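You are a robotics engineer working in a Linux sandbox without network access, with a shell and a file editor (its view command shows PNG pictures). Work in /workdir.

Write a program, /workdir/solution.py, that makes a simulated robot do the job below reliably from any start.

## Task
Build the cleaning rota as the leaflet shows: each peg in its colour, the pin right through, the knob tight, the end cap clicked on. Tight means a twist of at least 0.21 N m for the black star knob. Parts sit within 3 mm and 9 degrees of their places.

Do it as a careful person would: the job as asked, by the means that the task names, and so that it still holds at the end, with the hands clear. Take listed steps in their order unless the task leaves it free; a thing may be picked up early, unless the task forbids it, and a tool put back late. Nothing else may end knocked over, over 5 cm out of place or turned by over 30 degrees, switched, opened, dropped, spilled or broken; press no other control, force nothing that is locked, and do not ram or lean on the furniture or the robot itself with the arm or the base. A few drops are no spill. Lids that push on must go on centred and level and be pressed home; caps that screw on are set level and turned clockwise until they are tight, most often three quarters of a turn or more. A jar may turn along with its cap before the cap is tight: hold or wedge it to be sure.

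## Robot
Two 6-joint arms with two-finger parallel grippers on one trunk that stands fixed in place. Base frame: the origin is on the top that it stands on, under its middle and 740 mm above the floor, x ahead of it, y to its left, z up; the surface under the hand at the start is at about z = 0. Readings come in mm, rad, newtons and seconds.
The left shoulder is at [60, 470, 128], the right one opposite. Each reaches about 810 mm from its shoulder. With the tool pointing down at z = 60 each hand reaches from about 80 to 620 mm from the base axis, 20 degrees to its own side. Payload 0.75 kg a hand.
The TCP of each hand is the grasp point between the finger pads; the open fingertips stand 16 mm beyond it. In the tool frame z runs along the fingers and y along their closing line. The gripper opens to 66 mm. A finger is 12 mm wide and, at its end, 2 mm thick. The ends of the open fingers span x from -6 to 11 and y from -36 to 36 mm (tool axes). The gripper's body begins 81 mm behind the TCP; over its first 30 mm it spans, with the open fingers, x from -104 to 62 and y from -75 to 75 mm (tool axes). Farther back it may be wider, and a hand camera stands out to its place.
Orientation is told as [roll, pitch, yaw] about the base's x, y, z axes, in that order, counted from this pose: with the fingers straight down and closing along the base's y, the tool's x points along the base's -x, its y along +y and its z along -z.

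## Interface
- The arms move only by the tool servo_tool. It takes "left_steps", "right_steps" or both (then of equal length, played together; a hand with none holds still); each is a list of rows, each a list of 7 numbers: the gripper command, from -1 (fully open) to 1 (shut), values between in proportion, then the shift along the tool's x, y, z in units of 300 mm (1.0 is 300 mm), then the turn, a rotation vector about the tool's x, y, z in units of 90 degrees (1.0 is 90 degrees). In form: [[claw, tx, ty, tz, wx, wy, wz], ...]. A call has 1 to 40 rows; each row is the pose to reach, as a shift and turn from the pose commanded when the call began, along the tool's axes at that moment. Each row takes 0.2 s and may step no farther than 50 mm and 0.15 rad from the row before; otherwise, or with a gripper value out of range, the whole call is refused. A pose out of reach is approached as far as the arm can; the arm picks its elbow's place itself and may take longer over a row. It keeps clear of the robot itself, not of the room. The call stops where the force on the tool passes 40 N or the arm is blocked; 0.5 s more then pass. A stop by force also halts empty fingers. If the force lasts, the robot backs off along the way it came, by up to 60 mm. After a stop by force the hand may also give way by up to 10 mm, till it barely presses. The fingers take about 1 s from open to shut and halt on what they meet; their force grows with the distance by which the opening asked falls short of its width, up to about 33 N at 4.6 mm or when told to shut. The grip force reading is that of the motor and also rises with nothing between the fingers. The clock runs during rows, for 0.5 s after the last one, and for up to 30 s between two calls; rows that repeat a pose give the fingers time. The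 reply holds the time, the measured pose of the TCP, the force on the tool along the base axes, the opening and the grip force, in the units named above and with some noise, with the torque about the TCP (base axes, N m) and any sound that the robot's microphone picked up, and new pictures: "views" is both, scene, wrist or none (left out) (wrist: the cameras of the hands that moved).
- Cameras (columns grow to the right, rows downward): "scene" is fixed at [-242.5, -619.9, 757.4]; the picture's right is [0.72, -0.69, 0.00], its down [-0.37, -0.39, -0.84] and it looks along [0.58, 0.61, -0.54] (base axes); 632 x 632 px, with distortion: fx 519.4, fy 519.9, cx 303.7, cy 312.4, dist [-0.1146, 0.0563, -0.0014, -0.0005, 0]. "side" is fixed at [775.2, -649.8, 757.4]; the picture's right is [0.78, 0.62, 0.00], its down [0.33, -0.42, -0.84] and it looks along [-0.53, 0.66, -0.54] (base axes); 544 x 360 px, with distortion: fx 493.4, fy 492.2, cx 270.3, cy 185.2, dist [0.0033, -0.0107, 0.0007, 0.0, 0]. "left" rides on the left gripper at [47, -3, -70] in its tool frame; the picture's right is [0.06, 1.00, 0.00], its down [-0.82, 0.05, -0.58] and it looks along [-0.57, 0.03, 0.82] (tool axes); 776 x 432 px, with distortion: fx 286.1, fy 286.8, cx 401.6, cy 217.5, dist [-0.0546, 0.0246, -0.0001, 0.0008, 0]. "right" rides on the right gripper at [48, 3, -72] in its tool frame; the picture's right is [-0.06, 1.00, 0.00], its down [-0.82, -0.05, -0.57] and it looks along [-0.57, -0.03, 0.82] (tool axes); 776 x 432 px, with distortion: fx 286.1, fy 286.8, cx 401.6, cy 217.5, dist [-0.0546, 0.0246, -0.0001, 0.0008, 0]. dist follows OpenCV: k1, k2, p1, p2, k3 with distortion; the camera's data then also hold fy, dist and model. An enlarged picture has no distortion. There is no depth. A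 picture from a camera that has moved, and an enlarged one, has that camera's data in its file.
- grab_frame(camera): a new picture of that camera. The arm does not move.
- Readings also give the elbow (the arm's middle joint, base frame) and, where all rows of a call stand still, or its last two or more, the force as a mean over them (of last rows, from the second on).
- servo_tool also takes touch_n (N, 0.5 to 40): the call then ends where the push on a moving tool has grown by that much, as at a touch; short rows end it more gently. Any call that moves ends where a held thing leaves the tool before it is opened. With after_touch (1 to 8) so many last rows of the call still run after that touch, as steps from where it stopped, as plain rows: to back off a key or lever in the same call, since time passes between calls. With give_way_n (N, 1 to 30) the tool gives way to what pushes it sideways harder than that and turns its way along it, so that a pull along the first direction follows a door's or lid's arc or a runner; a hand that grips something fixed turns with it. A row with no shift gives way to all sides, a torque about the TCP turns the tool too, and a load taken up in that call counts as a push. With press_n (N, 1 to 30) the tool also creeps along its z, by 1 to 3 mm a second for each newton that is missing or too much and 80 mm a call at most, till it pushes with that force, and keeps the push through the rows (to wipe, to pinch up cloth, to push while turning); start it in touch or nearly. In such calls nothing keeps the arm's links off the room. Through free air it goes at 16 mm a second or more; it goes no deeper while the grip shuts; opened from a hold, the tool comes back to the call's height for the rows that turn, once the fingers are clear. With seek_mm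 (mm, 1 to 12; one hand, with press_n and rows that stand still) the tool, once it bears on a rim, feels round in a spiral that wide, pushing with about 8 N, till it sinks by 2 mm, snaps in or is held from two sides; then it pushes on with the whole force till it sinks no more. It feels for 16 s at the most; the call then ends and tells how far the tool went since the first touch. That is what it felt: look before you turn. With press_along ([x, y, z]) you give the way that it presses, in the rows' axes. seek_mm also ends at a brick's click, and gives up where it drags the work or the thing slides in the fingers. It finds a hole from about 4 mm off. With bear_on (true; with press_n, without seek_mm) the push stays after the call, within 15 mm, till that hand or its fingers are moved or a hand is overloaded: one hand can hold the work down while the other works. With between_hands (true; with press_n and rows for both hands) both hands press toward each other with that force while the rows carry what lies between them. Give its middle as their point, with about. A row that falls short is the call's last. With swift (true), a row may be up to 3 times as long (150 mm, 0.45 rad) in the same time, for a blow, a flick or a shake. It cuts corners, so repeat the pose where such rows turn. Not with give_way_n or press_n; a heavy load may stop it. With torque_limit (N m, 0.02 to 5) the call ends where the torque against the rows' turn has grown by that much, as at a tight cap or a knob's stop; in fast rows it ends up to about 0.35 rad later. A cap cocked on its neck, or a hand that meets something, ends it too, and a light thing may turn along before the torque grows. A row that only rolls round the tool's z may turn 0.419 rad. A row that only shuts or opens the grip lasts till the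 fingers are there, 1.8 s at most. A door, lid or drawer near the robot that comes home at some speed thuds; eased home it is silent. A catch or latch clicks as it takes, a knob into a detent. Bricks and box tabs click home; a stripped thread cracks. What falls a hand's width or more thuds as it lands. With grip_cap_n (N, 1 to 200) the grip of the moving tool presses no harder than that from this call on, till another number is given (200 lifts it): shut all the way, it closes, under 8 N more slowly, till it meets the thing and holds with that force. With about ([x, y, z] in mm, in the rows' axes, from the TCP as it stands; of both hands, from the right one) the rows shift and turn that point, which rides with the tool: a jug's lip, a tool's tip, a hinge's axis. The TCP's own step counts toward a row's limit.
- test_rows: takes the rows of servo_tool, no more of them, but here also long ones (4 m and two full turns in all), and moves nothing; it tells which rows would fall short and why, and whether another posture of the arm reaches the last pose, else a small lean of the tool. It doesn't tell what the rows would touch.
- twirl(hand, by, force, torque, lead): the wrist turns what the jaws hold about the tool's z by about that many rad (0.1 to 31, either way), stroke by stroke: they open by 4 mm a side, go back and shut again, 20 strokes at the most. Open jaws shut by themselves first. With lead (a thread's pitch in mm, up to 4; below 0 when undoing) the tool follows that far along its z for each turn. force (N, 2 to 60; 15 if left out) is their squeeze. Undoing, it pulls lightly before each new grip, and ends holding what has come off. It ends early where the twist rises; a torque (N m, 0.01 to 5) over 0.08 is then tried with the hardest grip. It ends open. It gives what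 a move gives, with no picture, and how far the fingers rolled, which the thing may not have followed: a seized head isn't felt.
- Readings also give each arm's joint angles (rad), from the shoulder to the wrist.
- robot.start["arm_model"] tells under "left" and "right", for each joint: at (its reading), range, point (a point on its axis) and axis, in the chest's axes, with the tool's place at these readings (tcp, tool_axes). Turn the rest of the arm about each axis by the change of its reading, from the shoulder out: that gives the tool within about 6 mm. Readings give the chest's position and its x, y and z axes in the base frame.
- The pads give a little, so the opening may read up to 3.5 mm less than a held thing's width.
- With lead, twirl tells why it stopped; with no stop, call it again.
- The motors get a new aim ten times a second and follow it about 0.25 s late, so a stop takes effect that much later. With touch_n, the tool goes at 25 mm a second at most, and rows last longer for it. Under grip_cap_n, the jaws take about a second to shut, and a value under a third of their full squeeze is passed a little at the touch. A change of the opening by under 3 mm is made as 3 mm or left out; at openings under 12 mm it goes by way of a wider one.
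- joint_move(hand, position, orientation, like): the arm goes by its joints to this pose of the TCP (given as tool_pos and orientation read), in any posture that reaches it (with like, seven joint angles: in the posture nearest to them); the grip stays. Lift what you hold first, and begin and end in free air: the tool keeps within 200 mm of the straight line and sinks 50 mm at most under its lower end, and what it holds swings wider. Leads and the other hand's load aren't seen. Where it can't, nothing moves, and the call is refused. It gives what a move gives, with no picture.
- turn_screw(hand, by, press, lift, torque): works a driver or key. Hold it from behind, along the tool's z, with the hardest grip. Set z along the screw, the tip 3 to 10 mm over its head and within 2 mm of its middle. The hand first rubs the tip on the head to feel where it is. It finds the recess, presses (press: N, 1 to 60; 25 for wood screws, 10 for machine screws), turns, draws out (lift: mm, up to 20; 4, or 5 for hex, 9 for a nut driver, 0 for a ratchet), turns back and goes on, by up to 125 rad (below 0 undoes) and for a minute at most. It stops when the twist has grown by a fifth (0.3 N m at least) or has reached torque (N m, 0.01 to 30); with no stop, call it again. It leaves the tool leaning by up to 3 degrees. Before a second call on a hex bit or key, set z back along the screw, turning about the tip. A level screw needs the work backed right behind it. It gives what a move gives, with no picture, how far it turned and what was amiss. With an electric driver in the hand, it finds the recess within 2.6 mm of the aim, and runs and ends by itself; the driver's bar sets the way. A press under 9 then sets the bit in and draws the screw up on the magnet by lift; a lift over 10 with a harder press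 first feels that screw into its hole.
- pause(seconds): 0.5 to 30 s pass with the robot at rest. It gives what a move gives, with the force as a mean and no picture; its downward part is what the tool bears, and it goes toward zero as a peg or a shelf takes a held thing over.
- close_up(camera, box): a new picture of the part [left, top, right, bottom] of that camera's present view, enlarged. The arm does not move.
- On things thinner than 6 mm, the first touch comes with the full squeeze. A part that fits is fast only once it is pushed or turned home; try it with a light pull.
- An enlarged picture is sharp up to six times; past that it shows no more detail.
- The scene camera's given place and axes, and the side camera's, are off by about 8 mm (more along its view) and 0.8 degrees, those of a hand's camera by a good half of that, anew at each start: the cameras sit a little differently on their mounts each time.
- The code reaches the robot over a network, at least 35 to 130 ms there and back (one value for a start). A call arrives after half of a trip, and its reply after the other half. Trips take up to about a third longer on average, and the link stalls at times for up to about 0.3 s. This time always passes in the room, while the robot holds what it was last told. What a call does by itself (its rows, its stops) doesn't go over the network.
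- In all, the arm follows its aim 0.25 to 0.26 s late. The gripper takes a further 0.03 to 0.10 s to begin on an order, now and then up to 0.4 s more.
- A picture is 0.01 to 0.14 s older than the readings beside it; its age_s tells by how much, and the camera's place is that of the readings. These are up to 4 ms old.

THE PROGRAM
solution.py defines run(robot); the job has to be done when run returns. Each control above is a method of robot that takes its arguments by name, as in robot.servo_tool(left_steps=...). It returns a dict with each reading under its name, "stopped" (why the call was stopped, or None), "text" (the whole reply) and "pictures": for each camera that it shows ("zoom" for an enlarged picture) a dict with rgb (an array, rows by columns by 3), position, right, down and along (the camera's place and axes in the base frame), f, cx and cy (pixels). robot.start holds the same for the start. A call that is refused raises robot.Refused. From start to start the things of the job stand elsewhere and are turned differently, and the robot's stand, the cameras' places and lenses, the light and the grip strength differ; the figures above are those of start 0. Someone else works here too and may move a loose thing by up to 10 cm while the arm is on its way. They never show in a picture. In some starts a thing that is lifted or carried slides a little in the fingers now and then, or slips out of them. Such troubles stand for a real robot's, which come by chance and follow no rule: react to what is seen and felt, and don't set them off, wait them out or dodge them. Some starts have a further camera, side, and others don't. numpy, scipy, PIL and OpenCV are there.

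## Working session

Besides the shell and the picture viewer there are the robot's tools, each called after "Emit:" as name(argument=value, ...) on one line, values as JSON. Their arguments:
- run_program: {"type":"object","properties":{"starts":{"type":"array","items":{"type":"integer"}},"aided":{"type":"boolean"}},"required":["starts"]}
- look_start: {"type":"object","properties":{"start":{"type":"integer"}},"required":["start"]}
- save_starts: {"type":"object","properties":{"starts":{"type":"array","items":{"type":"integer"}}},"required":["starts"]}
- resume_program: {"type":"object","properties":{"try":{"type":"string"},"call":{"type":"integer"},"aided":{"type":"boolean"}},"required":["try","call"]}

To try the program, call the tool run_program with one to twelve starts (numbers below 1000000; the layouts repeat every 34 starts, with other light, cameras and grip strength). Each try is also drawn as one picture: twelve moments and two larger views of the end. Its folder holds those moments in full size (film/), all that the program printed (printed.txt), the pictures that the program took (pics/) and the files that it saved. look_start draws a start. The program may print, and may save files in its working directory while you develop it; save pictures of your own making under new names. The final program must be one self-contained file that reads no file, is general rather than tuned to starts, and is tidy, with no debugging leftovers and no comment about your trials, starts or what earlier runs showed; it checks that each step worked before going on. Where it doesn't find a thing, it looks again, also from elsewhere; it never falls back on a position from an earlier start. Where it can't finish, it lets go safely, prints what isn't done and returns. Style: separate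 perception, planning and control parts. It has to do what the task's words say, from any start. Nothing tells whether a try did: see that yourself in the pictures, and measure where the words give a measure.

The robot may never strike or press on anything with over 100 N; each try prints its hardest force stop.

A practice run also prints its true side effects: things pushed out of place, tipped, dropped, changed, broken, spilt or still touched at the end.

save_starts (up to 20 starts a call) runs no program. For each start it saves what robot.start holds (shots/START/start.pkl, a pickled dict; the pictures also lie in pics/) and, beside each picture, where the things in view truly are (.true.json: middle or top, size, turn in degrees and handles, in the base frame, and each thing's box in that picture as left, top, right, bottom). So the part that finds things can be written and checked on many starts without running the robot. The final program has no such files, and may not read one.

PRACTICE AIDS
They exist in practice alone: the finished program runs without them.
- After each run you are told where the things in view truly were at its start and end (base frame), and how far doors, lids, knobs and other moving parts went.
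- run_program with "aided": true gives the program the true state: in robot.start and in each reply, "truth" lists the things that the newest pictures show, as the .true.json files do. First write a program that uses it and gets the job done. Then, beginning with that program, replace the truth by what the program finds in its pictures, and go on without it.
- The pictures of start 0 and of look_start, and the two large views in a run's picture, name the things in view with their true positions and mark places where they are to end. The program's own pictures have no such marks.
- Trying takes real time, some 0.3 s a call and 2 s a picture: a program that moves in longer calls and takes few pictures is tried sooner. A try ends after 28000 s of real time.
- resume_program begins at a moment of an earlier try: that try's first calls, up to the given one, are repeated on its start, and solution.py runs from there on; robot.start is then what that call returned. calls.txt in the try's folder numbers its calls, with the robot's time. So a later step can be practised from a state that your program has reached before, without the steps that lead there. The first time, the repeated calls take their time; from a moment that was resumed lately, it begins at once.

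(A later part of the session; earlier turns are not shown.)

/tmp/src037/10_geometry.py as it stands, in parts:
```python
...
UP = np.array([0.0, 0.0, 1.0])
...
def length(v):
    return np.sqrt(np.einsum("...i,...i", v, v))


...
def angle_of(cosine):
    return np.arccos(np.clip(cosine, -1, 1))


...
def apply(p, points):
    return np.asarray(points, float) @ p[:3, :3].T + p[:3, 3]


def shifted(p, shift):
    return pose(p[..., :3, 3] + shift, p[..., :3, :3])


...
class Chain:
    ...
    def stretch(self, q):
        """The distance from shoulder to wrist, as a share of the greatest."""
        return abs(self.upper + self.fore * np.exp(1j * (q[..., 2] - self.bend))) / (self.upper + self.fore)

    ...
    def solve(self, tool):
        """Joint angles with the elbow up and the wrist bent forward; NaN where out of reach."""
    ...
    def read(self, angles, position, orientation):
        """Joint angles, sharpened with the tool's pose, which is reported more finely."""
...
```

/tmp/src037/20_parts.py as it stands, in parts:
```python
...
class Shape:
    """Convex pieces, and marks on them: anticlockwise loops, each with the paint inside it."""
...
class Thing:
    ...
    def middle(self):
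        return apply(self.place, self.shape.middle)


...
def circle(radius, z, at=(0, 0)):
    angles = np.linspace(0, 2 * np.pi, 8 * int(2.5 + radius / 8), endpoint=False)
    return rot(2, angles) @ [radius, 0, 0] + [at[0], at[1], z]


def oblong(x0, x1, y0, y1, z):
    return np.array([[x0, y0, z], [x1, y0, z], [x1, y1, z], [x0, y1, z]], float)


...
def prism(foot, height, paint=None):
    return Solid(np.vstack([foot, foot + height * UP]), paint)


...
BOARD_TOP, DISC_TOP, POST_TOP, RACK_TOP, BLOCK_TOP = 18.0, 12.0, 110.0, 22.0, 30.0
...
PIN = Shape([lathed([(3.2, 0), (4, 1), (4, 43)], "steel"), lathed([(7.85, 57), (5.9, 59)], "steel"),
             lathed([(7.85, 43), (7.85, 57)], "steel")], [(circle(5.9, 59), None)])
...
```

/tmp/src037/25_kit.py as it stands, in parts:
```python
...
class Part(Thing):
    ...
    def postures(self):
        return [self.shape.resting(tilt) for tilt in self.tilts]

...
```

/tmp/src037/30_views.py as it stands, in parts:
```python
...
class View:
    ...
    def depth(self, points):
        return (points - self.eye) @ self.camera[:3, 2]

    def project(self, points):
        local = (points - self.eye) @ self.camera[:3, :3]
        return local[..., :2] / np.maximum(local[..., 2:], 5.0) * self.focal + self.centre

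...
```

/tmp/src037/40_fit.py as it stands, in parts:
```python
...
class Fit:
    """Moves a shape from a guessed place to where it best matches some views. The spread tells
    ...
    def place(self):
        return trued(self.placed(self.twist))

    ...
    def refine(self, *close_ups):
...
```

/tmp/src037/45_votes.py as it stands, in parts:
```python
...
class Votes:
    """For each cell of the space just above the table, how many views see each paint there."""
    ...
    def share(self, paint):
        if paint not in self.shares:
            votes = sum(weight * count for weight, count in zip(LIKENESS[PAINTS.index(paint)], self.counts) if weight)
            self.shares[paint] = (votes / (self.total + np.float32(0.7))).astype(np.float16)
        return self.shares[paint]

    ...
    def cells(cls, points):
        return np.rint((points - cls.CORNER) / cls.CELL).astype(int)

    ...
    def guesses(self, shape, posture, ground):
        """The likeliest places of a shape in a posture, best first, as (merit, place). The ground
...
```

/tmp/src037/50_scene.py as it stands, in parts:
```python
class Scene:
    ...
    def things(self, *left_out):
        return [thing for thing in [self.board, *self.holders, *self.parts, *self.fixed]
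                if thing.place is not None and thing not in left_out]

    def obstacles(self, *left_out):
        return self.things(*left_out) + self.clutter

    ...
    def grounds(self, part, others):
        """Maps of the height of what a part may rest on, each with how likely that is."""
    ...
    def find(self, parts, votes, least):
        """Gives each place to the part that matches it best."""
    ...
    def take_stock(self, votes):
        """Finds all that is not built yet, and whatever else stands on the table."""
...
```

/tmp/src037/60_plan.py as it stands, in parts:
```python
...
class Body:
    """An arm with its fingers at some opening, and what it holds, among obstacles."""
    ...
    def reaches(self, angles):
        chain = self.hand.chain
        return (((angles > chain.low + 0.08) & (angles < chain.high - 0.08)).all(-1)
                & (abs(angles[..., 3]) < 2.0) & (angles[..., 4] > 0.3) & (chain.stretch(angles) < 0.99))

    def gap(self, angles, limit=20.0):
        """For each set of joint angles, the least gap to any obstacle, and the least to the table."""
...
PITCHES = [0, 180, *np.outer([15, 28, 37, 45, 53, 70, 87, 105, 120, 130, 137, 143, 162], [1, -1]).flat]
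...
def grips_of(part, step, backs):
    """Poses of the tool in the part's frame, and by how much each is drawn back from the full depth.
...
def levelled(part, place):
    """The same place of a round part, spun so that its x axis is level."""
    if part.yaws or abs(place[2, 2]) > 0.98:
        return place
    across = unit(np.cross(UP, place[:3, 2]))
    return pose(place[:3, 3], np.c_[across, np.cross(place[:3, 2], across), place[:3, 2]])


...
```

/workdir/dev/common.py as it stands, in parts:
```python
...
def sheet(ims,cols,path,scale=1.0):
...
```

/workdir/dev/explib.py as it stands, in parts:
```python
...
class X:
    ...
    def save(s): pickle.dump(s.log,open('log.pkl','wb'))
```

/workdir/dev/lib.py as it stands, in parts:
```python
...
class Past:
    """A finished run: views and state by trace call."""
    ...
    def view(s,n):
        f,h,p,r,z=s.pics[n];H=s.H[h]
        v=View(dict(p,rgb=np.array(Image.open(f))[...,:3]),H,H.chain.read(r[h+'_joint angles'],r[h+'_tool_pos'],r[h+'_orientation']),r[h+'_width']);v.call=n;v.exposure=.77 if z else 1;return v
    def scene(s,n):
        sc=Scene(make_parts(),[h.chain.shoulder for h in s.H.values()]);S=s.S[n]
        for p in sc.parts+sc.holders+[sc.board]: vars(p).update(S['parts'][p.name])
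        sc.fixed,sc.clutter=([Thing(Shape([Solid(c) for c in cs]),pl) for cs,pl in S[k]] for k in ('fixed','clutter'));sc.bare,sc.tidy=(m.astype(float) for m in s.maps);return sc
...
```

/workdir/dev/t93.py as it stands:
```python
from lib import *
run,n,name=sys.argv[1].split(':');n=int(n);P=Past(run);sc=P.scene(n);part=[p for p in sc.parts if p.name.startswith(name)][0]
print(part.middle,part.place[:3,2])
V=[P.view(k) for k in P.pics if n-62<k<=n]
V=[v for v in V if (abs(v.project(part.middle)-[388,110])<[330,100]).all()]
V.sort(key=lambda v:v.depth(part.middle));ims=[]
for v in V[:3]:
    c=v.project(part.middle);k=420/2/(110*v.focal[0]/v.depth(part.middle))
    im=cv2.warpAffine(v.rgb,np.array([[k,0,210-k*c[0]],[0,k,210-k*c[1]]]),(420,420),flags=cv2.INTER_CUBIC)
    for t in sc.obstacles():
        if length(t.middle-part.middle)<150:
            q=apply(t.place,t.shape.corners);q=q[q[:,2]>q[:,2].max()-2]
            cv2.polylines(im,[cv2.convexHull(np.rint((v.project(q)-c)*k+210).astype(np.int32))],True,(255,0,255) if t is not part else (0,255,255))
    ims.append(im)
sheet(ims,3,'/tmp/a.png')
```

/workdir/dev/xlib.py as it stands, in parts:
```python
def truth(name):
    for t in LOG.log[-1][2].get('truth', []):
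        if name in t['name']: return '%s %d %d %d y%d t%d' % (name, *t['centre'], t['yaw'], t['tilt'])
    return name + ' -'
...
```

```bash
cd /workdir/dev; python3 t93.py 037_start11:158:pin 2>&1 | tail -1;  python3 t93.py 037_start11:219:pin; cp /tmp/a.png /tmp/b.png; python3 t93.py 037_start18:233:pin; python3 - <<'E'
from lib import *
a=np.array(Image.open('/tmp/b.png'));b=np.array(Image.open('/tmp/a.png'));w=min(a.shape[1],b.shape[1]);Image.fromarray(np.vstack([a[:,:w],b[:,:w]])).save('/tmp/a.png')
P=Past('037_start18')
for n in (172,233,238,304,308,370,431,436):
    p=P.S[n]['parts']['pin']['place'];print(n,apply(p,PIN.middle),p[:3,2])
print([t for t in truth(18) if 'pin' in t['name']][:1])
E
grep "^23[5-9] \|^24[0-4] " ../runs/037_start18/trace.txt;  grep "^12[2-9] " ../runs/037_start14/trace.txt
```

```text
ValueError: max() iterable argument is empty
[595.62  77.17   6.11] [-0.47  0.88  0.1 ]
[ 424.67 -341.19   33.17] [0. 0. 1.]
172 [298.87 740.03  35.08] [0. 0. 1.]
233 [ 424.67 -341.19   33.17] [0. 0. 1.]
238 [ 429.92 -341.56   33.21] [0. 0. 1.]
304 [ 432.62 -227.74    5.9 ] [0.22 0.97 0.1 ]
308 [ 435.12 -228.2     5.88] [0.1  0.99 0.1 ]
370 [ 434.94 -227.86    5.55] [0.13 0.99 0.1 ]
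431 [ 425.44 -341.35   33.44] [0. 0. 1.]
436 [ 430.69 -342.03   33.46] [0. 0. 1.]
235 PIN right 53.0 1.8  t346 cpu65
238   track pin  #43 s0.48 v0.60 [5.3 -0.4 0 0 0 0]
243   shut 19.3 [0.1 -0.1 -0.1] [0.1 -0.1 0.4]
244 SETBACK pin the fingers missed it
123   track pointer  #22 s0.90 v1.00 [-0.3 0 -0.2 0 0 0]
129   shut 0.0 [0.0 -0.7 -0.8] [0.0 -0.1 -0.8]Traceback (most recent call last):
  File "<stdin>", line 6, in <module>
TypeError: string indices must be integers, not 'str'
```

View /tmp/a.png

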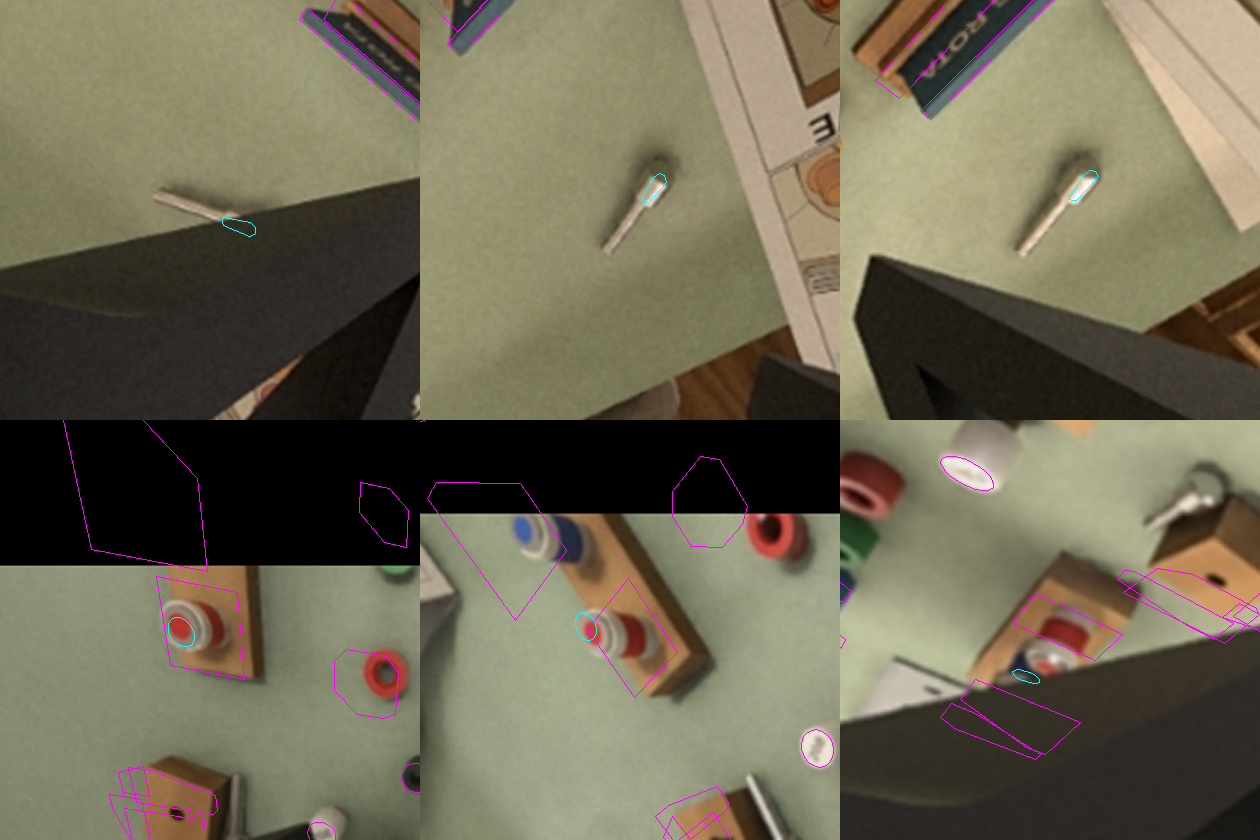

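```bash
cd /workdir/dev; cat > t97.py <<'E'
from lib import *
run,n,name=sys.argv[1].split(':');P=Past(run);sc=P.scene(int(n));part=[p for p in sc.parts if p.name.startswith(name)][0]
print(part.middle,[t.shape.corners[t.shape.corners[:,2]<1,:2].round().astype(int).tolist() for t in sc.fixed[3:]])
grips,back=grips_of(part,7.5,[0]);T=(levelled(part,part.place)@grips).reshape(-1,4,4)
for h,H in P.H.items():
    B=Body(H,part.width+6,sc.obstacles(part));q=H.solve(T);r=H.solve(shifted(T,45*UP));lean=angle_of(-T[:,2,2]);low=(T[:,2,:3]@B.centres.T+T[:,2,3:]-B.radii).min(1)
    ok=B.reaches(q)&B.reaches(r)&(lean<1.1);print(h,'reach',ok.sum(),'floor',(ok&(low>.2)).sum())
    for i in np.flatnonzero(np.isfinite(q).all(1)&(lean<1.1)&(low>.2))[:40]:
        g={getattr(o,'name','x%d'%k):Body(H,part.width+6,[o]).gap(q[i:i+1],12.)[0][0] for k,o in enumerate(sc.obstacles(part))};k=min(g,key=g.get);G=grips.reshape(-1,4,4)[i]
        print('  p%.0f lean%.0f st%.3f/%.3f q3-5'%(np.degrees(np.arctan2(G[2,0],-G[2,2])),np.degrees(lean[i]),H.chain.stretch(q[i]),H.chain.stretch(r[i])),q[i,3:].round(1),'low%.1f'%low[i],k,'%.0f'%g[k])
E
python3 t97.py 037_start11:158:pin; sed -n '/^def finger_pieces/,/^$/p;/^PIN\|^BLOCK\|^POINTER\|^PAD\|^FINGER/,+1p' ../src/20_parts.py
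```

```text
[595.47  77.07   6.02] [[[659, 557], [547, 557], [544, 545], [514, 209], [514, 145], [526, 142], [659, 130]], [[659, -373], [544, -379], [541, -397], [544, -512], [659, -512]], [[659, -238], [541, -238], [541, -296], [652, -341], [659, -341]]]
left reach 86 floor 6
  p70 lean16 st0.980/0.993 q3-5 [-0.   1.2  0.5] low0.5 x22 -29
  p37 lean47 st0.843/0.850 q3-5 [-1.   0.5  1.3] low1.1 x22 -62
  p45 lean39 st0.875/0.884 q3-5 [-0.6  0.6  1. ] low1.1 x22 -60
  p53 lean31 st0.912/0.923 q3-5 [-0.4  0.8  0.7] low1.3 x22 -59
  p70 lean15 st0.999/nan q3-5 [-0.1  1.5  0.5] low2.0 x22 -36
  p-70 lean16 st0.974/0.987 q3-5 [-0.   1.2 -2.7] low0.5 x22 -39
  p-45 lean39 st0.871/0.880 q3-5 [-0.7  0.6 -2.2] low1.1 x22 -60
  p-53 lean31 st0.907/0.917 q3-5 [-0.4  0.8 -2.4] low1.3 x22 -59
  p-70 lean15 st0.993/nan q3-5 [-0.1  1.4 -2.7] low2.0 x22 -47
right reach 0 floor 0
POINTER = Shape([prism(ARROW, 8, "red")], [(circle(4.9, 8), None), (circle(4.9, 8, LOCK), None)])
PIN = Shape([lathed([(3.2, 0), (4, 1), (4, 43)], "steel"), lathed([(7.85, 57), (5.9, 59)], "steel"),
BLOCK = Shape([prism(oblong(-20, 20, -20, 20, 0), BLOCK_TOP, "wood")], [(circle(4.6, BLOCK_TOP), "ink")])

FINGER = np.array([[16, -3, 7, 0.5, 2.5], [0, -8, 11.5, 0.5, 8], [-25, -18, 17.5, 2.5, 19],
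                   [-36, -23, 20, 3.5, 25], [-45, -28, 28, 4, 29], [-58, -28, 28, 5, 29],
PAD = np.array([2.0, 0.0, 11.0])            # between the pads, where small things are held
FINGER_TIP = np.array([2.0, 0.0, 16.0])     # between the middles of the fingers' ends
FINGER_END = np.array([0.0, 0.0, 16.0])     # on the axis of the last joint, level with the fingers' ends

def finger_pieces(opening):
    sections = np.array([[[(x, side * (y + opening / 2), z) for x in (x0, x1) for y in (y0, y1)]
                          for z, x0, x1, y0, y1 in FINGER] for side in (-1, 1)])
    return np.concatenate([sections[:, 1:], sections[:, :-1]], 2).reshape(-1, 8, 3)
```

```bash
cd /workdir/dev; cat > t98.py <<'E'
from lib import *
import lib
run,n,name=sys.argv[1].split(':');P=Past(run);sc=P.scene(int(n));part=[p for p in sc.parts if p.name.startswith(name)][0]
PITCHES+= [62,-62,78,-78,96,-96]
grips,back=grips_of(part,7.5,[1.5,3]);T=(levelled(part,part.place)@grips).reshape(-1,4,4);back=np.tile(back,len(grips))
for h,H in P.H.items():
    B=Body(H,part.width+6,sc.obstacles(part));q=H.solve(T);r=H.solve(shifted(T,45*UP));lean=angle_of(-T[:,2,2]);low=(T[:,2,:3]@B.centres.T+T[:,2,3:]-B.radii).min(1)
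    ok=np.flatnonzero(B.reaches(q)&B.reaches(r)&(lean<1.1)&(low>-4))
    for i,g in zip(ok,B.gap(q[ok],12.)[0] if len(ok) else []):
        G=grips.reshape(-1,4,4)[i]
        if g>-14: print(h,'p%.0f roll%.0f b%.1f lean%.0f st%.3f/%.3f q3-5'%(np.degrees(np.arctan2(G[2,0],-G[2,2])),np.degrees(np.arcsin(T[i,2,1])),back[i],np.degrees(lean[i]),H.chain.stretch(q[i]),H.chain.stretch(r[i])),q[i,3:].round(1),'low%.1f'%low[i],'gap %.0f %.0f'%(g,B.gap(r[i:i+1],12.)[0][0]))
E
python3 t98.py 037_start11:158:pin; python3 - <<'E'
from lib import *
P=Past('037_start11');sc=P.scene(219);ims=[]
t=sc.fixed[3];q=t.shape.corners;n=len(q)//2
V=[P.view(k) for k in P.pics if 158<k<=219];pt=np.array([540,140,40.])
V=[v for v in V if (abs(v.project(pt)-[388,100])<[330,90]).all()];V.sort(key=lambda v:v.depth(pt))
for v in V[:4]:
    im=v.rgb.copy()
    for a in q[q[:,2]<1]:
        for p in v.project(np.linspace(a,a+[173,0,300],40)): cv2.circle(im,tuple(int(x) for x in np.clip(p,-999,999)),1,(255,0,255),-1)
    ims.append(im[:260])
sheet(ims,2,'/tmp/a.png')
E
```

```text
left p78 roll52 b3.0 lean52 st0.929/0.933 q3-5 [ 1.   1.1 -0.1] low-3.3 gap -10 2
left p78 roll45 b1.5 lean45 st0.940/0.947 q3-5 [ 0.8  1.1 -0. ] low-3.2 gap -3 12
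left p78 roll45 b3.0 lean45 st0.940/0.947 q3-5 [ 0.8  1.1 -0. ] low-2.1 gap -4 12
left p70 roll37 b1.5 lean39 st0.909/0.918 q3-5 [0.7 0.9 0.1] low-2.5 gap -13 12
left p78 roll37 b1.5 lean38 st0.953/0.963 q3-5 [0.6 1.1 0.1] low-2.1 gap -2 12
left p78 roll37 b3.0 lean38 st0.953/0.962 q3-5 [0.6 1.1 0.1] low-0.9 gap -2 12
left p70 roll30 b1.5 lean33 st0.924/0.935 q3-5 [0.5 0.9 0.2] low-1.6 gap -6 8
left p70 roll30 b3.0 lean33 st0.923/0.934 q3-5 [0.5 0.9 0.2] low-0.4 gap -6 8
left p62 roll30 b1.5 lean36 st0.883/0.893 q3-5 [0.4 0.7 0.2] low-2.0 gap -12 0
left p62 roll30 b3.0 lean36 st0.881/0.892 q3-5 [0.5 0.7 0.2] low-0.8 gap -11 0
left p78 roll30 b1.5 lean30 st0.969/0.980 q3-5 [0.5 1.2 0.2] low-1.1 gap -1 12
left p78 roll30 b3.0 lean30 st0.968/0.979 q3-5 [0.5 1.2 0.2] low0.2 gap 0 12
left p70 roll22 b1.5 lean26 st0.941/0.953 q3-5 [0.3 1.  0.3] low-0.6 gap -12 -2
left p70 roll22 b3.0 lean26 st0.941/0.953 q3-5 [0.3 1.  0.3] low0.8 gap -11 -1
left p-70 roll-30 b1.5 lean33 st0.918/0.929 q3-5 [ 0.5  0.9 -2.9] low-2.0 gap -11 5
left p-70 roll-30 b3.0 lean33 st0.918/0.929 q3-5 [ 0.5  0.9 -2.9] low-0.7 gap -10 5
left p-62 roll-30 b1.5 lean36 st0.877/0.887 q3-5 [ 0.5  0.6 -2.9] low-2.5 gap -13 -1
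left p-78 roll-30 b1.5 lean30 st0.963/0.974 q3-5 [ 0.5  1.2 -2.9] low-1.5 gap -5 12
left p-78 roll-30 b3.0 lean30 st0.962/0.973 q3-5 [ 0.5  1.2 -2.9] low-0.2 gap -5 12
```

View /tmp/a.png

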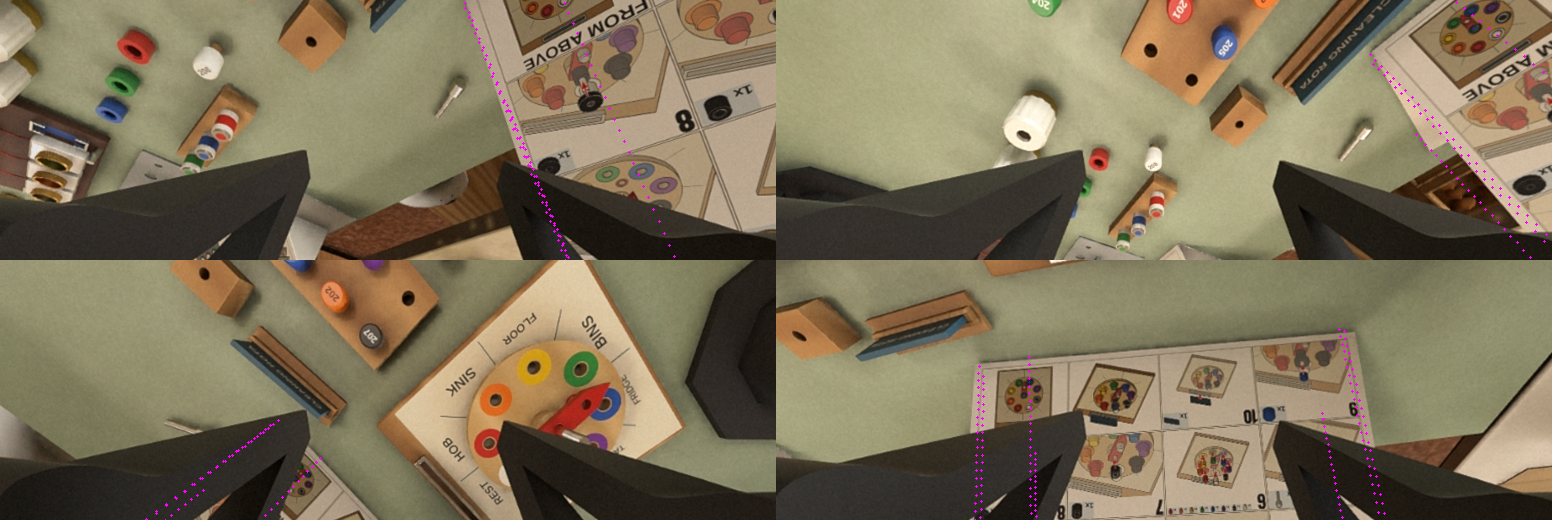

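```bash
cd /workdir/dev; cat t82.py; cat ../src/45_votes.py ../src/40_fit.py
```

```text
from lib import *
# replays the survey that ends at a trace call; compares with the truth
for a in sys.argv[1:]:
    run,n=a.split(':');P=Past(run);n=int(n)
    sv=[(int(t[0]),int(t[2])) for t in P.T if t[1]=='SURVEY' and int(t[0])<=n][-1]
    V=[P.view(k) for k in [k for k in P.pics if k<=sv[0]][-sv[1]:]];I=[P.view(k) for k in P.pics if sv[0]<k<=n]
    sc=P.scene(sv[0]);t0=time.time();s0=P.scene([int(t[0]) for t in P.T if t[1]=='SPACER'][0]);sc.foreign=ndimage.binary_dilation(Votes.footprint([t.shape.corners for t in s0.clutter]),iterations=2)
    if I: sc.track(sc.board,I);print('astray',[p.name for p in sc.review(I)])
    votes=Votes(V);sc.take_stock(votes);T={}
    for k in range(n+1):
        for t in P.L[k][2].get('truth',[]): T[t['name']]=t
    for p in sc.parts:
        if p.done or not p.handled: continue
        t=[t for k,t in T.items() if all(w in k for w in p.name.split())]
        print(' ',p.name,'built'*bool(p.built),None if p.place is None else '%.2f %s t%d'%(p.score,p.middle.round(),np.degrees(angle_of(p.place[2,2]))),'| true',t and (t[0]['centre'],t[0]['tilt']))
    print('%.0f s'%(time.time()-t0))

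# ======================================================================================
# Perception: searching the table
# ======================================================================================

class Votes:
    """For each cell of the space just above the table, how many views see each paint there."""

    CORNER, CELL, SIZE = np.array([-120.0, -510.0, 0.0]), np.array([3.0, 3.0, 4.0]), (290, 470, 16)

    def __init__(self, views):
        self.views, self.counts = views, np.zeros((PAINTS.index("cream"), *self.SIZE), np.uint8)
        for view in views:
            labels = np.where(view.free, view.labels + 1, 0).astype(np.uint8)
            lens = np.vstack([np.c_[np.diag(view.focal), view.centre], UP]) @ view.camera[:3, :3].T
            near = length(self.spots(0) - view.eye) < 1.9 * view.eye[2]
            for level in range(self.SIZE[2]):
                corner = self.CORNER + level * self.CELL * UP - view.eye
                mapping = lens @ np.c_[np.diag(self.CELL)[:, [1, 0]], corner]
                seen = near * cv2.warpPerspective(labels, mapping, self.SIZE[1::-1],
                                                  flags=cv2.INTER_NEAREST | cv2.WARP_INVERSE_MAP)
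                cells = np.nonzero(seen)
                self.counts[(seen[cells] - 1, *cells, level)] += 1
        self.total, self.shares = self.counts.sum(0, np.uint8), {}

    def spots(self, z):
        return np.dstack([*np.indices(self.SIZE[:2]), np.zeros(self.SIZE[:2])]) * self.CELL + self.CORNER + z * UP

    def share(self, paint):
        if paint not in self.shares:
            votes = sum(weight * count for weight, count in zip(LIKENESS[PAINTS.index(paint)], self.counts) if weight)
            self.shares[paint] = (votes / (self.total + np.float32(0.7))).astype(np.float16)
        return self.shares[paint]

    def heights(self):
        """How high things may stand, given that no view sees the table through them."""
        return self.CELL[2] * np.cumprod((self.share("table") < 0.15) & (self.total > 0), 2, np.uint8).sum(2)

    @classmethod
    def cells(cls, points):
        return np.rint((points - cls.CORNER) / cls.CELL).astype(int)

    @classmethod
    def read(cls, field, point):
        """The value that a map of the table, or of the space above it, has nearest to a point."""
        return field[tuple(cls.cells(point).clip(0, np.subtract(cls.SIZE, 1))[:field.ndim])]

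    @classmethod
    def footprint(cls, pieces):
        mask = np.zeros(cls.SIZE[:2], np.uint8)
        for corners in pieces:
            cv2.fillConvexPoly(mask, cv2.convexHull(cls.cells(corners)[:, 1::-1].astype(np.int32)), 1)
        return mask > 0

    def guesses(self, shape, posture, ground):
        """The likeliest places of a shape in a posture, best first, as (merit, place). The ground
        gives the height of what it may rest on, and is NaN where it cannot be."""
        inset = max(2.5, shape.radius / 20)
        points, tangents, paints = shape.rims(posture, lambda spots: spots[:, :2] * [1, -1], 2.5 * inset)
        points, inward, paints = (a[~PLAIN[paints]] for a in (points, unit(np.cross(UP, tangents)), paints))
        main = np.bincount(paints).argmax()
        spots = self.blots(PAINTS[main], points[paints == main], ground)
        even = np.ptp(length(points[paints == main, :2])) < 1 and shape.radius < 50
        yaws = np.linspace(0, 2 * np.pi, 1 if even else int(3 * shape.radius / inset), endpoint=False)
        merits, strides = np.zeros((len(spots), len(yaws)), np.float32), np.array(self.total.strides)
        starts = (self.cells(spots) @ strides)[:, None]
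        for sign, step in ((1, inset), (-1, -1.6 * inset)):
            for probe, paint in zip(points + step * inward, paints):
                reach = self.cells(rot(2, yaws) @ probe + self.CORNER) @ strides
                merits += sign / len(points) * self.share(PAINTS[paint]).take(starts + reach, mode="clip")
        found = []
        while len(found) < 4 and merits.max(initial=0) > 0.05:
            spot, turn = np.unravel_index(merits.argmax(), merits.shape)
            found.append((merits[spot, turn], pose(spots[spot], rot(2, yaws[turn])) @ posture))
            merits[np.outer(length(spots - spots[spot]) < shape.radius, np.cos(yaws - yaws[turn]) > -0.5)] = 0
        return found

    def blots(self, paint, rim, ground):
        """The spots on the ground over which the paint gathers in about the size of a rim."""
        spots, size = self.spots(np.nan_to_num(ground)[..., None]), length(rim[:, :2]).mean()
        level = self.cells(spots + rim[:, 2].mean() * UP)[..., 2:].clip(0, self.SIZE[2] - 1)
        blot = np.take_along_axis(self.share(paint), level, 2)[..., 0].astype(np.float32) * (ground >= 0)
        blot = ndimage.uniform_filter(ndimage.maximum_filter(blot, 3), int(size / 2)) * (ground >= 0)
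        hopeful = (blot > 0.2) & (blot > 0.8 * ndimage.maximum_filter(blot, int(size / 2)))
        return spots[ndimage.binary_dilation(hopeful, iterations=2) & (ground >= 0)]

# ======================================================================================
# Perception: fitting a shape's edges to views
# ======================================================================================

class Outline:
    """Points along those edges of a shape that a view can show, with their outward normals."""

    def __init__(self, shape, place, view, screens=(), lenient=False):
        spacing = 3 * length(apply(place, shape.middle) - view.eye) / view.focal[0]
        points, tangents, paints = shape.rims(place, view.project, spacing)
        seen = read_at(view.free, view.project(points)) & (view.depth(points) > 30)
        seen[seen] = ~shape.hides(place, view.eye, points[seen], -0.2)
        for thing in screens:
            seen[seen] = ~thing.shape.hides(thing.place, view.eye, points[seen], 1.0)
        self.view, self.points, self.paints, self.share = view, points[seen], paints[seen], seen.mean()
        along = unit(view.project(self.points + 0.1 * unit(tangents[seen])) - view.project(self.points))
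        self.normals = along[:, ::-1] * [-1, 1]
        if lenient:
            plain = (np.minimum(*self.sides(view.project(self.points))) < 0.5) | (UNPAINTED[self.paints] > 0)
            self.points, self.paints, self.normals = self.points[plain], self.paints[plain], self.normals[plain]

    def sides(self, pixels):
        """How like each edge's paint the picture is just inside and just outside of it."""
        return [LIKENESS[self.paints, read_at(self.view.labels, pixels + step * self.normals)] for step in (-2.0, 2.5)]

    def support(self, points):
        """From 0 to 1: how well the picture shows the right edge at each of the moved points."""
        pixels, (nx, ny) = self.view.project(points), self.normals.T
        edge = (read_at(self.view.edges, pixels) * np.c_[nx * nx - ny * ny, 2 * nx * ny]).sum(-1).clip(0) / 127
        return (0.25 + 0.75 * edge) * (0.25 + 0.75 * self.painted(pixels))

    def painted(self, pixels):
        return np.maximum(np.subtract(*self.sides(pixels)), UNPAINTED[self.paints])

    def offsets(self, reach):
        """How far out along its normal each edge shows in the picture, and how surely."""
        steps = np.arange(-reach - 0.5, reach + 0.6, 0.5)
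        pixels = self.view.project(self.points) + steps[:, None, None] * self.normals
        across = self.normals[:, ::-1] * [-1, 1]
        profile = np.mean([cv2.remap(self.view.rgb, (pixels + k * across).astype(np.float32), None,
                                     cv2.INTER_CUBIC) for k in (-1, 0, 1)], 0)
        slope = 2 * ndimage.gaussian_filter1d(profile, 1.3, 0, 1, mode="nearest") / (profile.mean((0, 2))[:, None] + 30)
        strength = length(slope) * (slope.sum(-1) * SHADE[self.paints] >= 0)
        low, peak, high = strength[:-2], strength[1:-1], strength[2:]
        merit = ((peak > low) & (peak >= high)) * peak ** 2 / (peak ** 2 + 0.06 ** 2) \
            * (0.3 + 0.7 * self.painted(pixels[1:-1]))
        best = (merit * np.exp(-(steps[1:-1, None] / reach) ** 2)).argmax(0), np.arange(len(self.points))
        fine = 0.25 * (high - low)[best] / np.maximum((2 * peak - low - high)[best], 1e-6)
        return steps[1:-1][best[0]] + fine.clip(-0.5, 0.5), merit[best]


class Fit:
    """Moves a shape from a guessed place to where it best matches some views. The spread tells
    how far it may shift along, and turn about, the axes of a frame, by default one at its middle.
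    A lenient fit leaves out the edges that lie before something of the same colour."""

    def __init__(self, shape, place, views, spread, frame=None, screens=(), lenient=False):
        self.shape, self.guess, self.screens, self.lenient = shape, place, screens, lenient
        self.spread, middle = np.r_[spread[:3], np.radians(spread[3:])], apply(place, shape.middle)
        self.frame, self.twist = pose(middle) if frame is None else frame, np.zeros(6)
        merits = [view.shows(middle, shape.radius) / length(view.eye - middle) for view in views]
        self.views = [views[k] for k in np.argsort(merits)[-7:]]

    def placed(self, twist):
        twist = twist * self.spread
        move = pose(twist[..., :3], Rotation.from_rotvec(twist[..., 3:]).as_matrix())
        return self.frame @ move @ inverse(self.frame) @ self.guess

    @property
    def place(self):
        return trued(self.placed(self.twist))

    def outlines(self):
        outlines = [Outline(self.shape, self.place, view, self.screens, self.lenient) for view in self.views]
        return [outline for outline in outlines if len(outline.points) > 5]

    def search(self, tries=400):
        chance = np.random.default_rng(0)
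        for width in (1.0, 0.4, 0.15):
            twists = self.twist + width * np.vstack([np.zeros(6), chance.normal(size=(tries, 6))])
            moves, total = self.placed(twists) @ inverse(self.place), np.zeros(len(twists))
            for outline in self.outlines():
                total += outline.support(outline.points @ moves[:, :3, :3].transpose(0, 2, 1)
                                         + moves[:, None, :3, 3]).sum(1)
            self.twist = twists[total.argmax()] * (self.spread > 0)
        return self

    def refine(self, *close_ups):
        self.views = [*self.views, *close_ups]
        for reach in (3.5, 2.5, 2.0):
            moves = self.placed(self.twist + 1e-3 * np.eye(6)) @ inverse(self.place)
            slopes, offsets, merits = [np.zeros((0, 7))], [[]], [[]]
            for outline in self.outlines():
                pixels = outline.view.project(outline.points)
                shifts = [outline.view.project(apply(move, outline.points)) - pixels for move in moves]
                # The last unknown is by how much blur and glare swell all the edges.
                slopes.append(np.c_[1e3 * (shifts * outline.normals).sum(-1).T, np.full(len(pixels), 0.2)])
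                offset, merit = outline.offsets(reach)
                offsets.append(offset)
                merits.append(merit)
            slopes, offsets, merits = map(np.concatenate, (slopes, offsets, merits))
            change = np.zeros(7)
            for scale in (reach / 2, reach / 3, 0.6, 0.6):
                weighted = slopes.T * 3 * merits / (1 + ((offsets - slopes @ change) / scale) ** 2) ** 1.5
                change = np.linalg.solve(weighted @ slopes + np.eye(7), weighted @ offsets - np.r_[self.twist, 0])
            self.twist = self.twist + change[:6]
        outlines = self.outlines()
        self.seen = sum(outline.share for outline in outlines)
        self.score = sum(o.share * o.support(o.points).mean() for o in outlines) / (self.seen + 0.02)
        return self
```

```bash
cd /workdir/dev; cat >> lib.py <<'E'
def surveys(*pats):
    """run[:k] patterns -> (Past, call, views, scene, truth by name)"""
    L=[]
    for pat in pats:
        pat,_,ks=pat.partition(':')
        L+=[(os.path.basename(os.path.dirname(d)),ks or '0') for d in sorted(glob.glob('/workdir/runs/%s/state.pkl'%pat))]
    k0=os.environ.get('HALF')
    for run,ks in (L if k0 is None else L[int(k0)::2]):
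        P=Past(run);sv=[(int(t[0]),int(t[2])) for t in P.T if t[1]=='SURVEY']
        for k,(n,m) in enumerate(sv):
            if ks!='a' and str(k) not in ks: continue
            T={t['name']:t for j in range(n+1) for t in P.L[j][2].get('truth',[])}
            yield P,n,[P.view(j) for j in [j for j in P.pics if j<=n][-m:]],P.scene(min(j for j in P.S if j>=n and P.S[j]['parts']['board']['place'] is not None)),T
def tops(fits,k=2):
    o=[]
    for f in sorted(fits,key=lambda f:-f.score):
        if all(length((f.place-g.place)[:2,3])>25 for g in o): o.append(f)
    return o[:k]
E
cat > two.sh <<'E'
#!/bin/bash
HALF=0 python3 "$@" > /tmp/h0 2>&1 & HALF=1 python3 "$@" > /tmp/h1 2>&1; wait; cat /tmp/h0 /tmp/h1
E
cat > t99.py <<'E'
from lib import *
HOLE=Shape([prism(oblong(-20,20,-20,20,0),BLOCK_TOP)],[(circle(4.6,BLOCK_TOP),'ink')])
for P,n,V,sc,T in surveys(*sys.argv[1:]):
    votes=Votes(V);F={};find=sc.find
    def f(parts,votes,least):
        find([p for p in parts if p.name in('rack','disc','stand','block','pin')],votes,least)
        for p,fit in sc.fits: F.setdefault(p.name,[]).append(fit)
    sc.find=f;sc.take_stock(votes);o=[]
    for fit in tops(F.get('block',[])):
        h=Fit(HOLE,fit.place,V,[1,1,0,0,0,0]).refine();ring=np.mean([votes.read(votes.share('table'),p)>.15 for p in apply(fit.place,circle(33,0))])
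        o.append('(%d,%d) %.2f h%.2f r%.2f'%(*fit.place[:2,3],fit.score,h.score,ring))
    o.append('| pin')
    for fit in tops(F.get('pin',[])):
        m=apply(fit.place,PIN.middle);d=length(m-T['lock pin']['centre']);o.append('%.2f'%fit.score+(' ok%.0f'%d if d<9 else '(%d,%d,%d)'%tuple(m)))
    print(P.run[1:3]+P.run[9:].rjust(3,'_'),*o,flush=True)
E
time bash two.sh t99.py '031*' '033*' '037_start[69]' '037_start1[456]' '037_start1[18]:a'
```

```text
31__1 (439,24) 0.57 h0.88 r0.65 (254,-488) 0.25 h0.35 r0.00 | pin 0.49 ok2 0.32(439,21,34)
31_17 (440,-130) 0.59 h0.89 r0.77 (428,-290) 0.40 h0.40 r0.71 | pin 0.49 ok7 0.36 ok7
31_27 (460,-161) 0.54 h0.73 r0.71 (284,742) 0.49 h0.42 r0.00 | pin 0.50 ok3 0.45(544,-467,6)
33_10 (439,-176) 0.59 h0.89 r0.69 (429,-336) 0.44 h0.48 r0.71 | pin 0.50 ok2 0.41 ok1
33_29 (493,-124) 0.59 h0.86 r0.60 (436,-281) 0.39 h0.45 r0.67 | pin 0.49 ok7 0.37 ok8
33__5 (439,-80) 0.58 h0.86 r0.81 (427,-239) 0.38 h0.42 r0.71 | pin 0.53 ok4 0.40 ok3
33__8 (437,27) 0.58 h0.92 r0.83 (428,-241) 0.41 h0.46 r0.71 | pin 0.56 ok4 0.41 ok4
37__9 (438,-176) 0.60 h0.84 r0.62 (428,-337) 0.45 h0.43 r0.67 | pin 0.42 ok2 0.35 ok3
37_15 (440,-125) 0.57 h0.86 r0.81 (432,-286) 0.38 h0.35 r0.71 | pin 0.49 ok2 0.40 ok2
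37_11 (442,26) 0.56 h0.88 r0.67 (432,-134) 0.42 h0.40 r0.71 | pin 0.34(443,24,35) 0.30(507,-429,6)
37_11 (442,26) 0.57 h0.86 r0.69 (432,-134) 0.42 h0.38 r0.73 | pin 0.33(444,26,34) 0.30(507,-401,6)
37_11 (442,16) 0.59 h0.90 r0.69 (432,-133) 0.40 h0.40 r0.69 | pin 0.35(441,21,34) 0.31(507,-402,6)
37_11 (442,26) 0.56 h0.89 r0.65 (432,-134) 0.41 h0.38 r0.75 | pin 0.49 ok3 0.30(507,-430,6)
37_11 (442,26) 0.57 h0.89 r0.71 (432,-134) 0.42 h0.38 r0.73 | pin 0.48 ok3 0.28(507,-430,6)
31_12 (440,-172) 0.56 h0.87 r0.71 (431,-333) 0.48 h0.43 r0.71 | pin 0.56 ok2 0.41 ok2
31__2 (439,-224) 0.57 h0.85 r0.71 (183,862) 0.52 h0.45 r0.00 | pin 0.49 ok1 0.38 ok3
31__4 (407,-222) 0.57 h0.69 r0.73 (280,742) 0.53 h0.38 r0.00 | pin 0.65 ok7 0.43(551,258,6)
33_13 (519,-152) 0.54 h0.74 r0.54 (434,-335) 0.44 h0.41 r0.67 | pin 0.57 ok5 0.45(572,319,6)
33__3 (439,16) 0.58 h0.91 r0.62 (429,-134) 0.41 h0.38 r0.73 | pin 0.50 ok2 0.31(438,21,33)
33__7 (444,-170) 0.59 h0.89 r0.73 (435,-330) 0.43 h0.47 r0.73 | pin 0.54 ok7 0.41(557,-197,7)
37__6 (438,-225) 0.58 h0.88 r0.69 (188,865) 0.50 h0.45 r0.00 | pin 0.49 ok2 0.39 ok3
37_14 (441,12) 0.60 h0.90 r0.71 (430,-137) 0.41 h0.42 r0.71 | pin 0.48 ok3 0.31(441,18,34)
37_16 (435,-233) 0.58 h0.88 r0.60 (427,-384) 0.52 h0.44 r0.73 | pin 0.50 ok3 0.36 ok8
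37_18 (292,736) 0.49 h0.37 r0.00 (430,-339) 0.40 h0.46 r0.71 | pin 0.32(223,-108,6) 0.31(227,-136,6)
37_18 (430,-340) 0.47 h0.47 r0.69 (136,895) 0.25 h0.31 r0.00 | pin 0.46(424,-341,33) 0.22(467,-420,6)
37_18 (292,736) 0.49 h0.37 r0.00 (430,-339) 0.42 h0.45 r0.71 | pin 0.36(318,-295,6) 0.31(331,-399,29)
37_18 (462,-235) 0.52 h0.85 r0.50 (430,-339) 0.40 h0.46 r0.71 | pin 0.47 ok5 0.38 ok4
37_18 (430,-339) 0.48 h0.48 r0.71 (-69,709) 0.15 h0.37 r0.00 | pin 0.47(425,-341,33) 0.22(474,-429,6)
real	3m0.178s
user	5m50.335s
sys	0m1.757s
```

```bash
cd /workdir/dev; cat > t100.py <<'E'
from lib import *
ims=[]
for P,n,V,sc,T in surveys(*sys.argv[1:]):
    votes=Votes(V);find=sc.find
    sc.find=lambda parts,votes,least:find([p for p in parts if p.name in('rack','disc','stand','block')],votes,least)
    sc.take_stock(votes);pin=sc.named['pin'];t=np.array(T['lock pin']['centre'])
    G=votes.guesses(PIN,pin.postures[0],sc.grounds(pin,sc.things())[0][0])
    print(P.run,t,'bare',votes.read(sc.bare,t),'tidy %.2f'%votes.read(sc.tidy,t),'views',votes.read(votes.total,t),*['%.2f(%d,%d)'%(m,*apply(p,PIN.middle)[:2]) for m,p in G],'stand',sc.holders[1].middle.round(),T['title plate']['centre'])
    im=np.dstack([votes.share('steel')[...,2]*1.5,votes.share('table')[...,0]*.5,np.isnan(sc.bare)*.6]).astype(np.float32).clip(0,1)*255
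    im=cv2.resize(im.astype(np.uint8)[100:,:330],None,fx=2,fy=2,interpolation=0);c=(Votes.cells(t)[:2]-[100,0])*2;cv2.circle(im,(int(c[1]),int(c[0])),26,(255,255,255));ims.append(im[::-1,::-1])
sheet(ims,2,'/tmp/a.png')
E
python3 t100.py 037_start11:03 037_start18 031_start4; sed -n '/^PIN/,+2p;/^STAND/,+1p;/^PEG_HOLE/,+1p' ../src/20_parts.py; cat ../src/35_colour.py
```

```text
037_start11 [595.  75.   7.] bare 0.0 tidy 0.86 views 6 0.39(510,-429) 0.39(510,-384) 0.37(510,-465) 0.37(597,75) stand [462. 130.   8.] [460.0, 129.0, 31.0]
037_start11 [595.  75.   7.] bare 0.0 tidy 0.86 views 6 0.39(600,78) 0.38(510,-384) 0.38(510,-429) 0.37(510,-402) stand [462. 130.   9.] [460.0, 129.0, 31.0]
037_start18 [ 434. -223.    7.] bare nan tidy 0.65 views 10 0.26(219,-108) 0.24(567,354) 0.23(231,-135) 0.22(435,-210) stand [480. -48.   8.] [477.0, -43.0, 31.0]
031_start4 [ 402. -230.   35.] bare 0.0 tidy 0.95 views 8 0.28(549,261) 0.26(549,261) 0.25(516,159) 0.23(738,-288) stand [462. -65.   9.] [458.0, -68.0, 31.0]
PIN = Shape([lathed([(3.2, 0), (4, 1), (4, 43)], "steel"), lathed([(7.85, 57), (5.9, 59)], "steel"),
             lathed([(7.85, 43), (7.85, 57)], "steel")], [(circle(5.9, 59), None)])
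COLLAR = Shape([lathed([(9.5, 0), (9.5, 20)], "black")], [(circle(5.65, 20), None)])
PEG_HOLE = Shape([lathed([(6.5, 4), (6.5, 16)])], [(circle(6.5, 16), None)])
RACK = Shape([prism(oblong(-90, 90, -45, 45, 0), RACK_TOP, "wood")])
STAND = Shape([prism(oblong(-58, 58, -18, 18, 0), 8, "wood"), prism(oblong(-58, 58, -7.5, 7.5, 8), 10)])
STAND_WITH_PLATE = Shape(STAND.solids + [prism(oblong(-50, 50, -3, 3, 8), 45, "teal")])

# ======================================================================================
# Perception: colours
# ======================================================================================

PAINTS = COLOURS + ["grey", "table", "wood", "teal", "cream", "steel", "ink", None]
# How much a pixel that is named by one paint speaks for another; plain paints show as mere edges.
ALIKE = {"white": {"grey": 0.8}, "black": {"grey": 0.6}, "cream": {"white": 1, "grey": 0.8},
         "steel": {"white": 1, "grey": 1, "black": 0.7, "wood": 0.4}, "orange": {"wood": 0.3}, "wood": {"orange": 0.6},
         "teal": {"blue": 0.5, "black": 0.6}}
LIKENESS = np.array([[ALIKE.get(a, {}).get(b, a == b) for b in PAINTS] for a in PAINTS], np.float32)
PLAIN = np.array([paint in ("ink", None) for paint in PAINTS])
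UNPAINTED = PLAIN + 0.6 * np.array([paint == "steel" for paint in PAINTS])
SHADE = np.array([{"ink": 1, "cream": -1}.get(paint, 0) for paint in PAINTS])


def name_colours(rgb, table):
    """The paint of each pixel, judged against the colour that the table has for this camera."""
    balance = (np.array([0.915, 1.0, 0.885]) / table).astype(np.float32)
    red, green, blue = cv2.split(cv2.GaussianBlur(rgb * balance, (0, 0), 0.8))
    light = (red + green + blue) / 3
    warm, sunny = (red - green) / (light + 0.15), ((red + green) / 2 - blue) / (light + 0.15)
    depth, hue = cv2.cartToPolar(warm, sunny, angleInDegrees=True)
    faded = light / (light + 0.15)
    rules = [("white", rgb.min(2) > 235),
             ("table", (np.hypot(warm + 0.1 * faded, 0.7 * (sunny - 0.09 * faded)) < 0.055 * faded) & (light > 0.22)),
             ("black", (depth < 0.18) & (light < 0.55)),
             ("grey", (depth < 0.18) & (light < 0.95)),
             ("white", depth < 0.18),
             ("red", ((hue < 40) | (hue > 345)) & (depth > 0.3)),
             ("orange", (hue < 64) & (depth > 0.72)),
             ("yellow", (hue > 70) & (hue < 115) & (depth > 0.48)),
             ("wood", (hue < 115) | (hue > 345)),
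             ("green", hue < 190), ("teal", hue < 233), ("blue", hue < 272)]
    return np.select([rule for _, rule in rules], [PAINTS.index(paint) for paint, _ in rules],
                     PAINTS.index("purple")).astype(np.uint8)


def table_colour(views):
    """The commonest colour where these views meet the table."""
    pixels, colours = np.mgrid[4:views[0].size[0]:8, 4:views[0].size[1]:8].reshape(2, -1).T, []
    for view in views:
        x, y, _ = view.at_height(pixels, 0).T
        on_table = (x > 0) & (x < 480) & (y > -380) & (y < 750) & read_at(view.free, pixels)
        colours.append(read_at(cv2.blur(view.rgb, (5, 5)), pixels[on_table]))
    colours = np.vstack(colours).astype(float)
    colours = colours[(colours.min(1) > 50) & (colours.max(1) < 245)]
    tints = np.log(colours[:, ::2] / colours[:, 1:2])
    greenish = tints.sum(1) < np.percentile(tints.sum(1), 50)
    for reach in (0.1, 0.06, 0.04):
        greenish = length(tints - np.median(tints[greenish], 0)) < reach
    return np.median(colours[greenish], 0)


def read_at(image, pixels):
    """The image's values at the nearest pixels."""
    column, row = np.moveaxis(np.rint(pixels).astype(int), -1, 0)
    return image[row.clip(0, image.shape[0] - 1), column.clip(0, image.shape[1] - 1)]
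```

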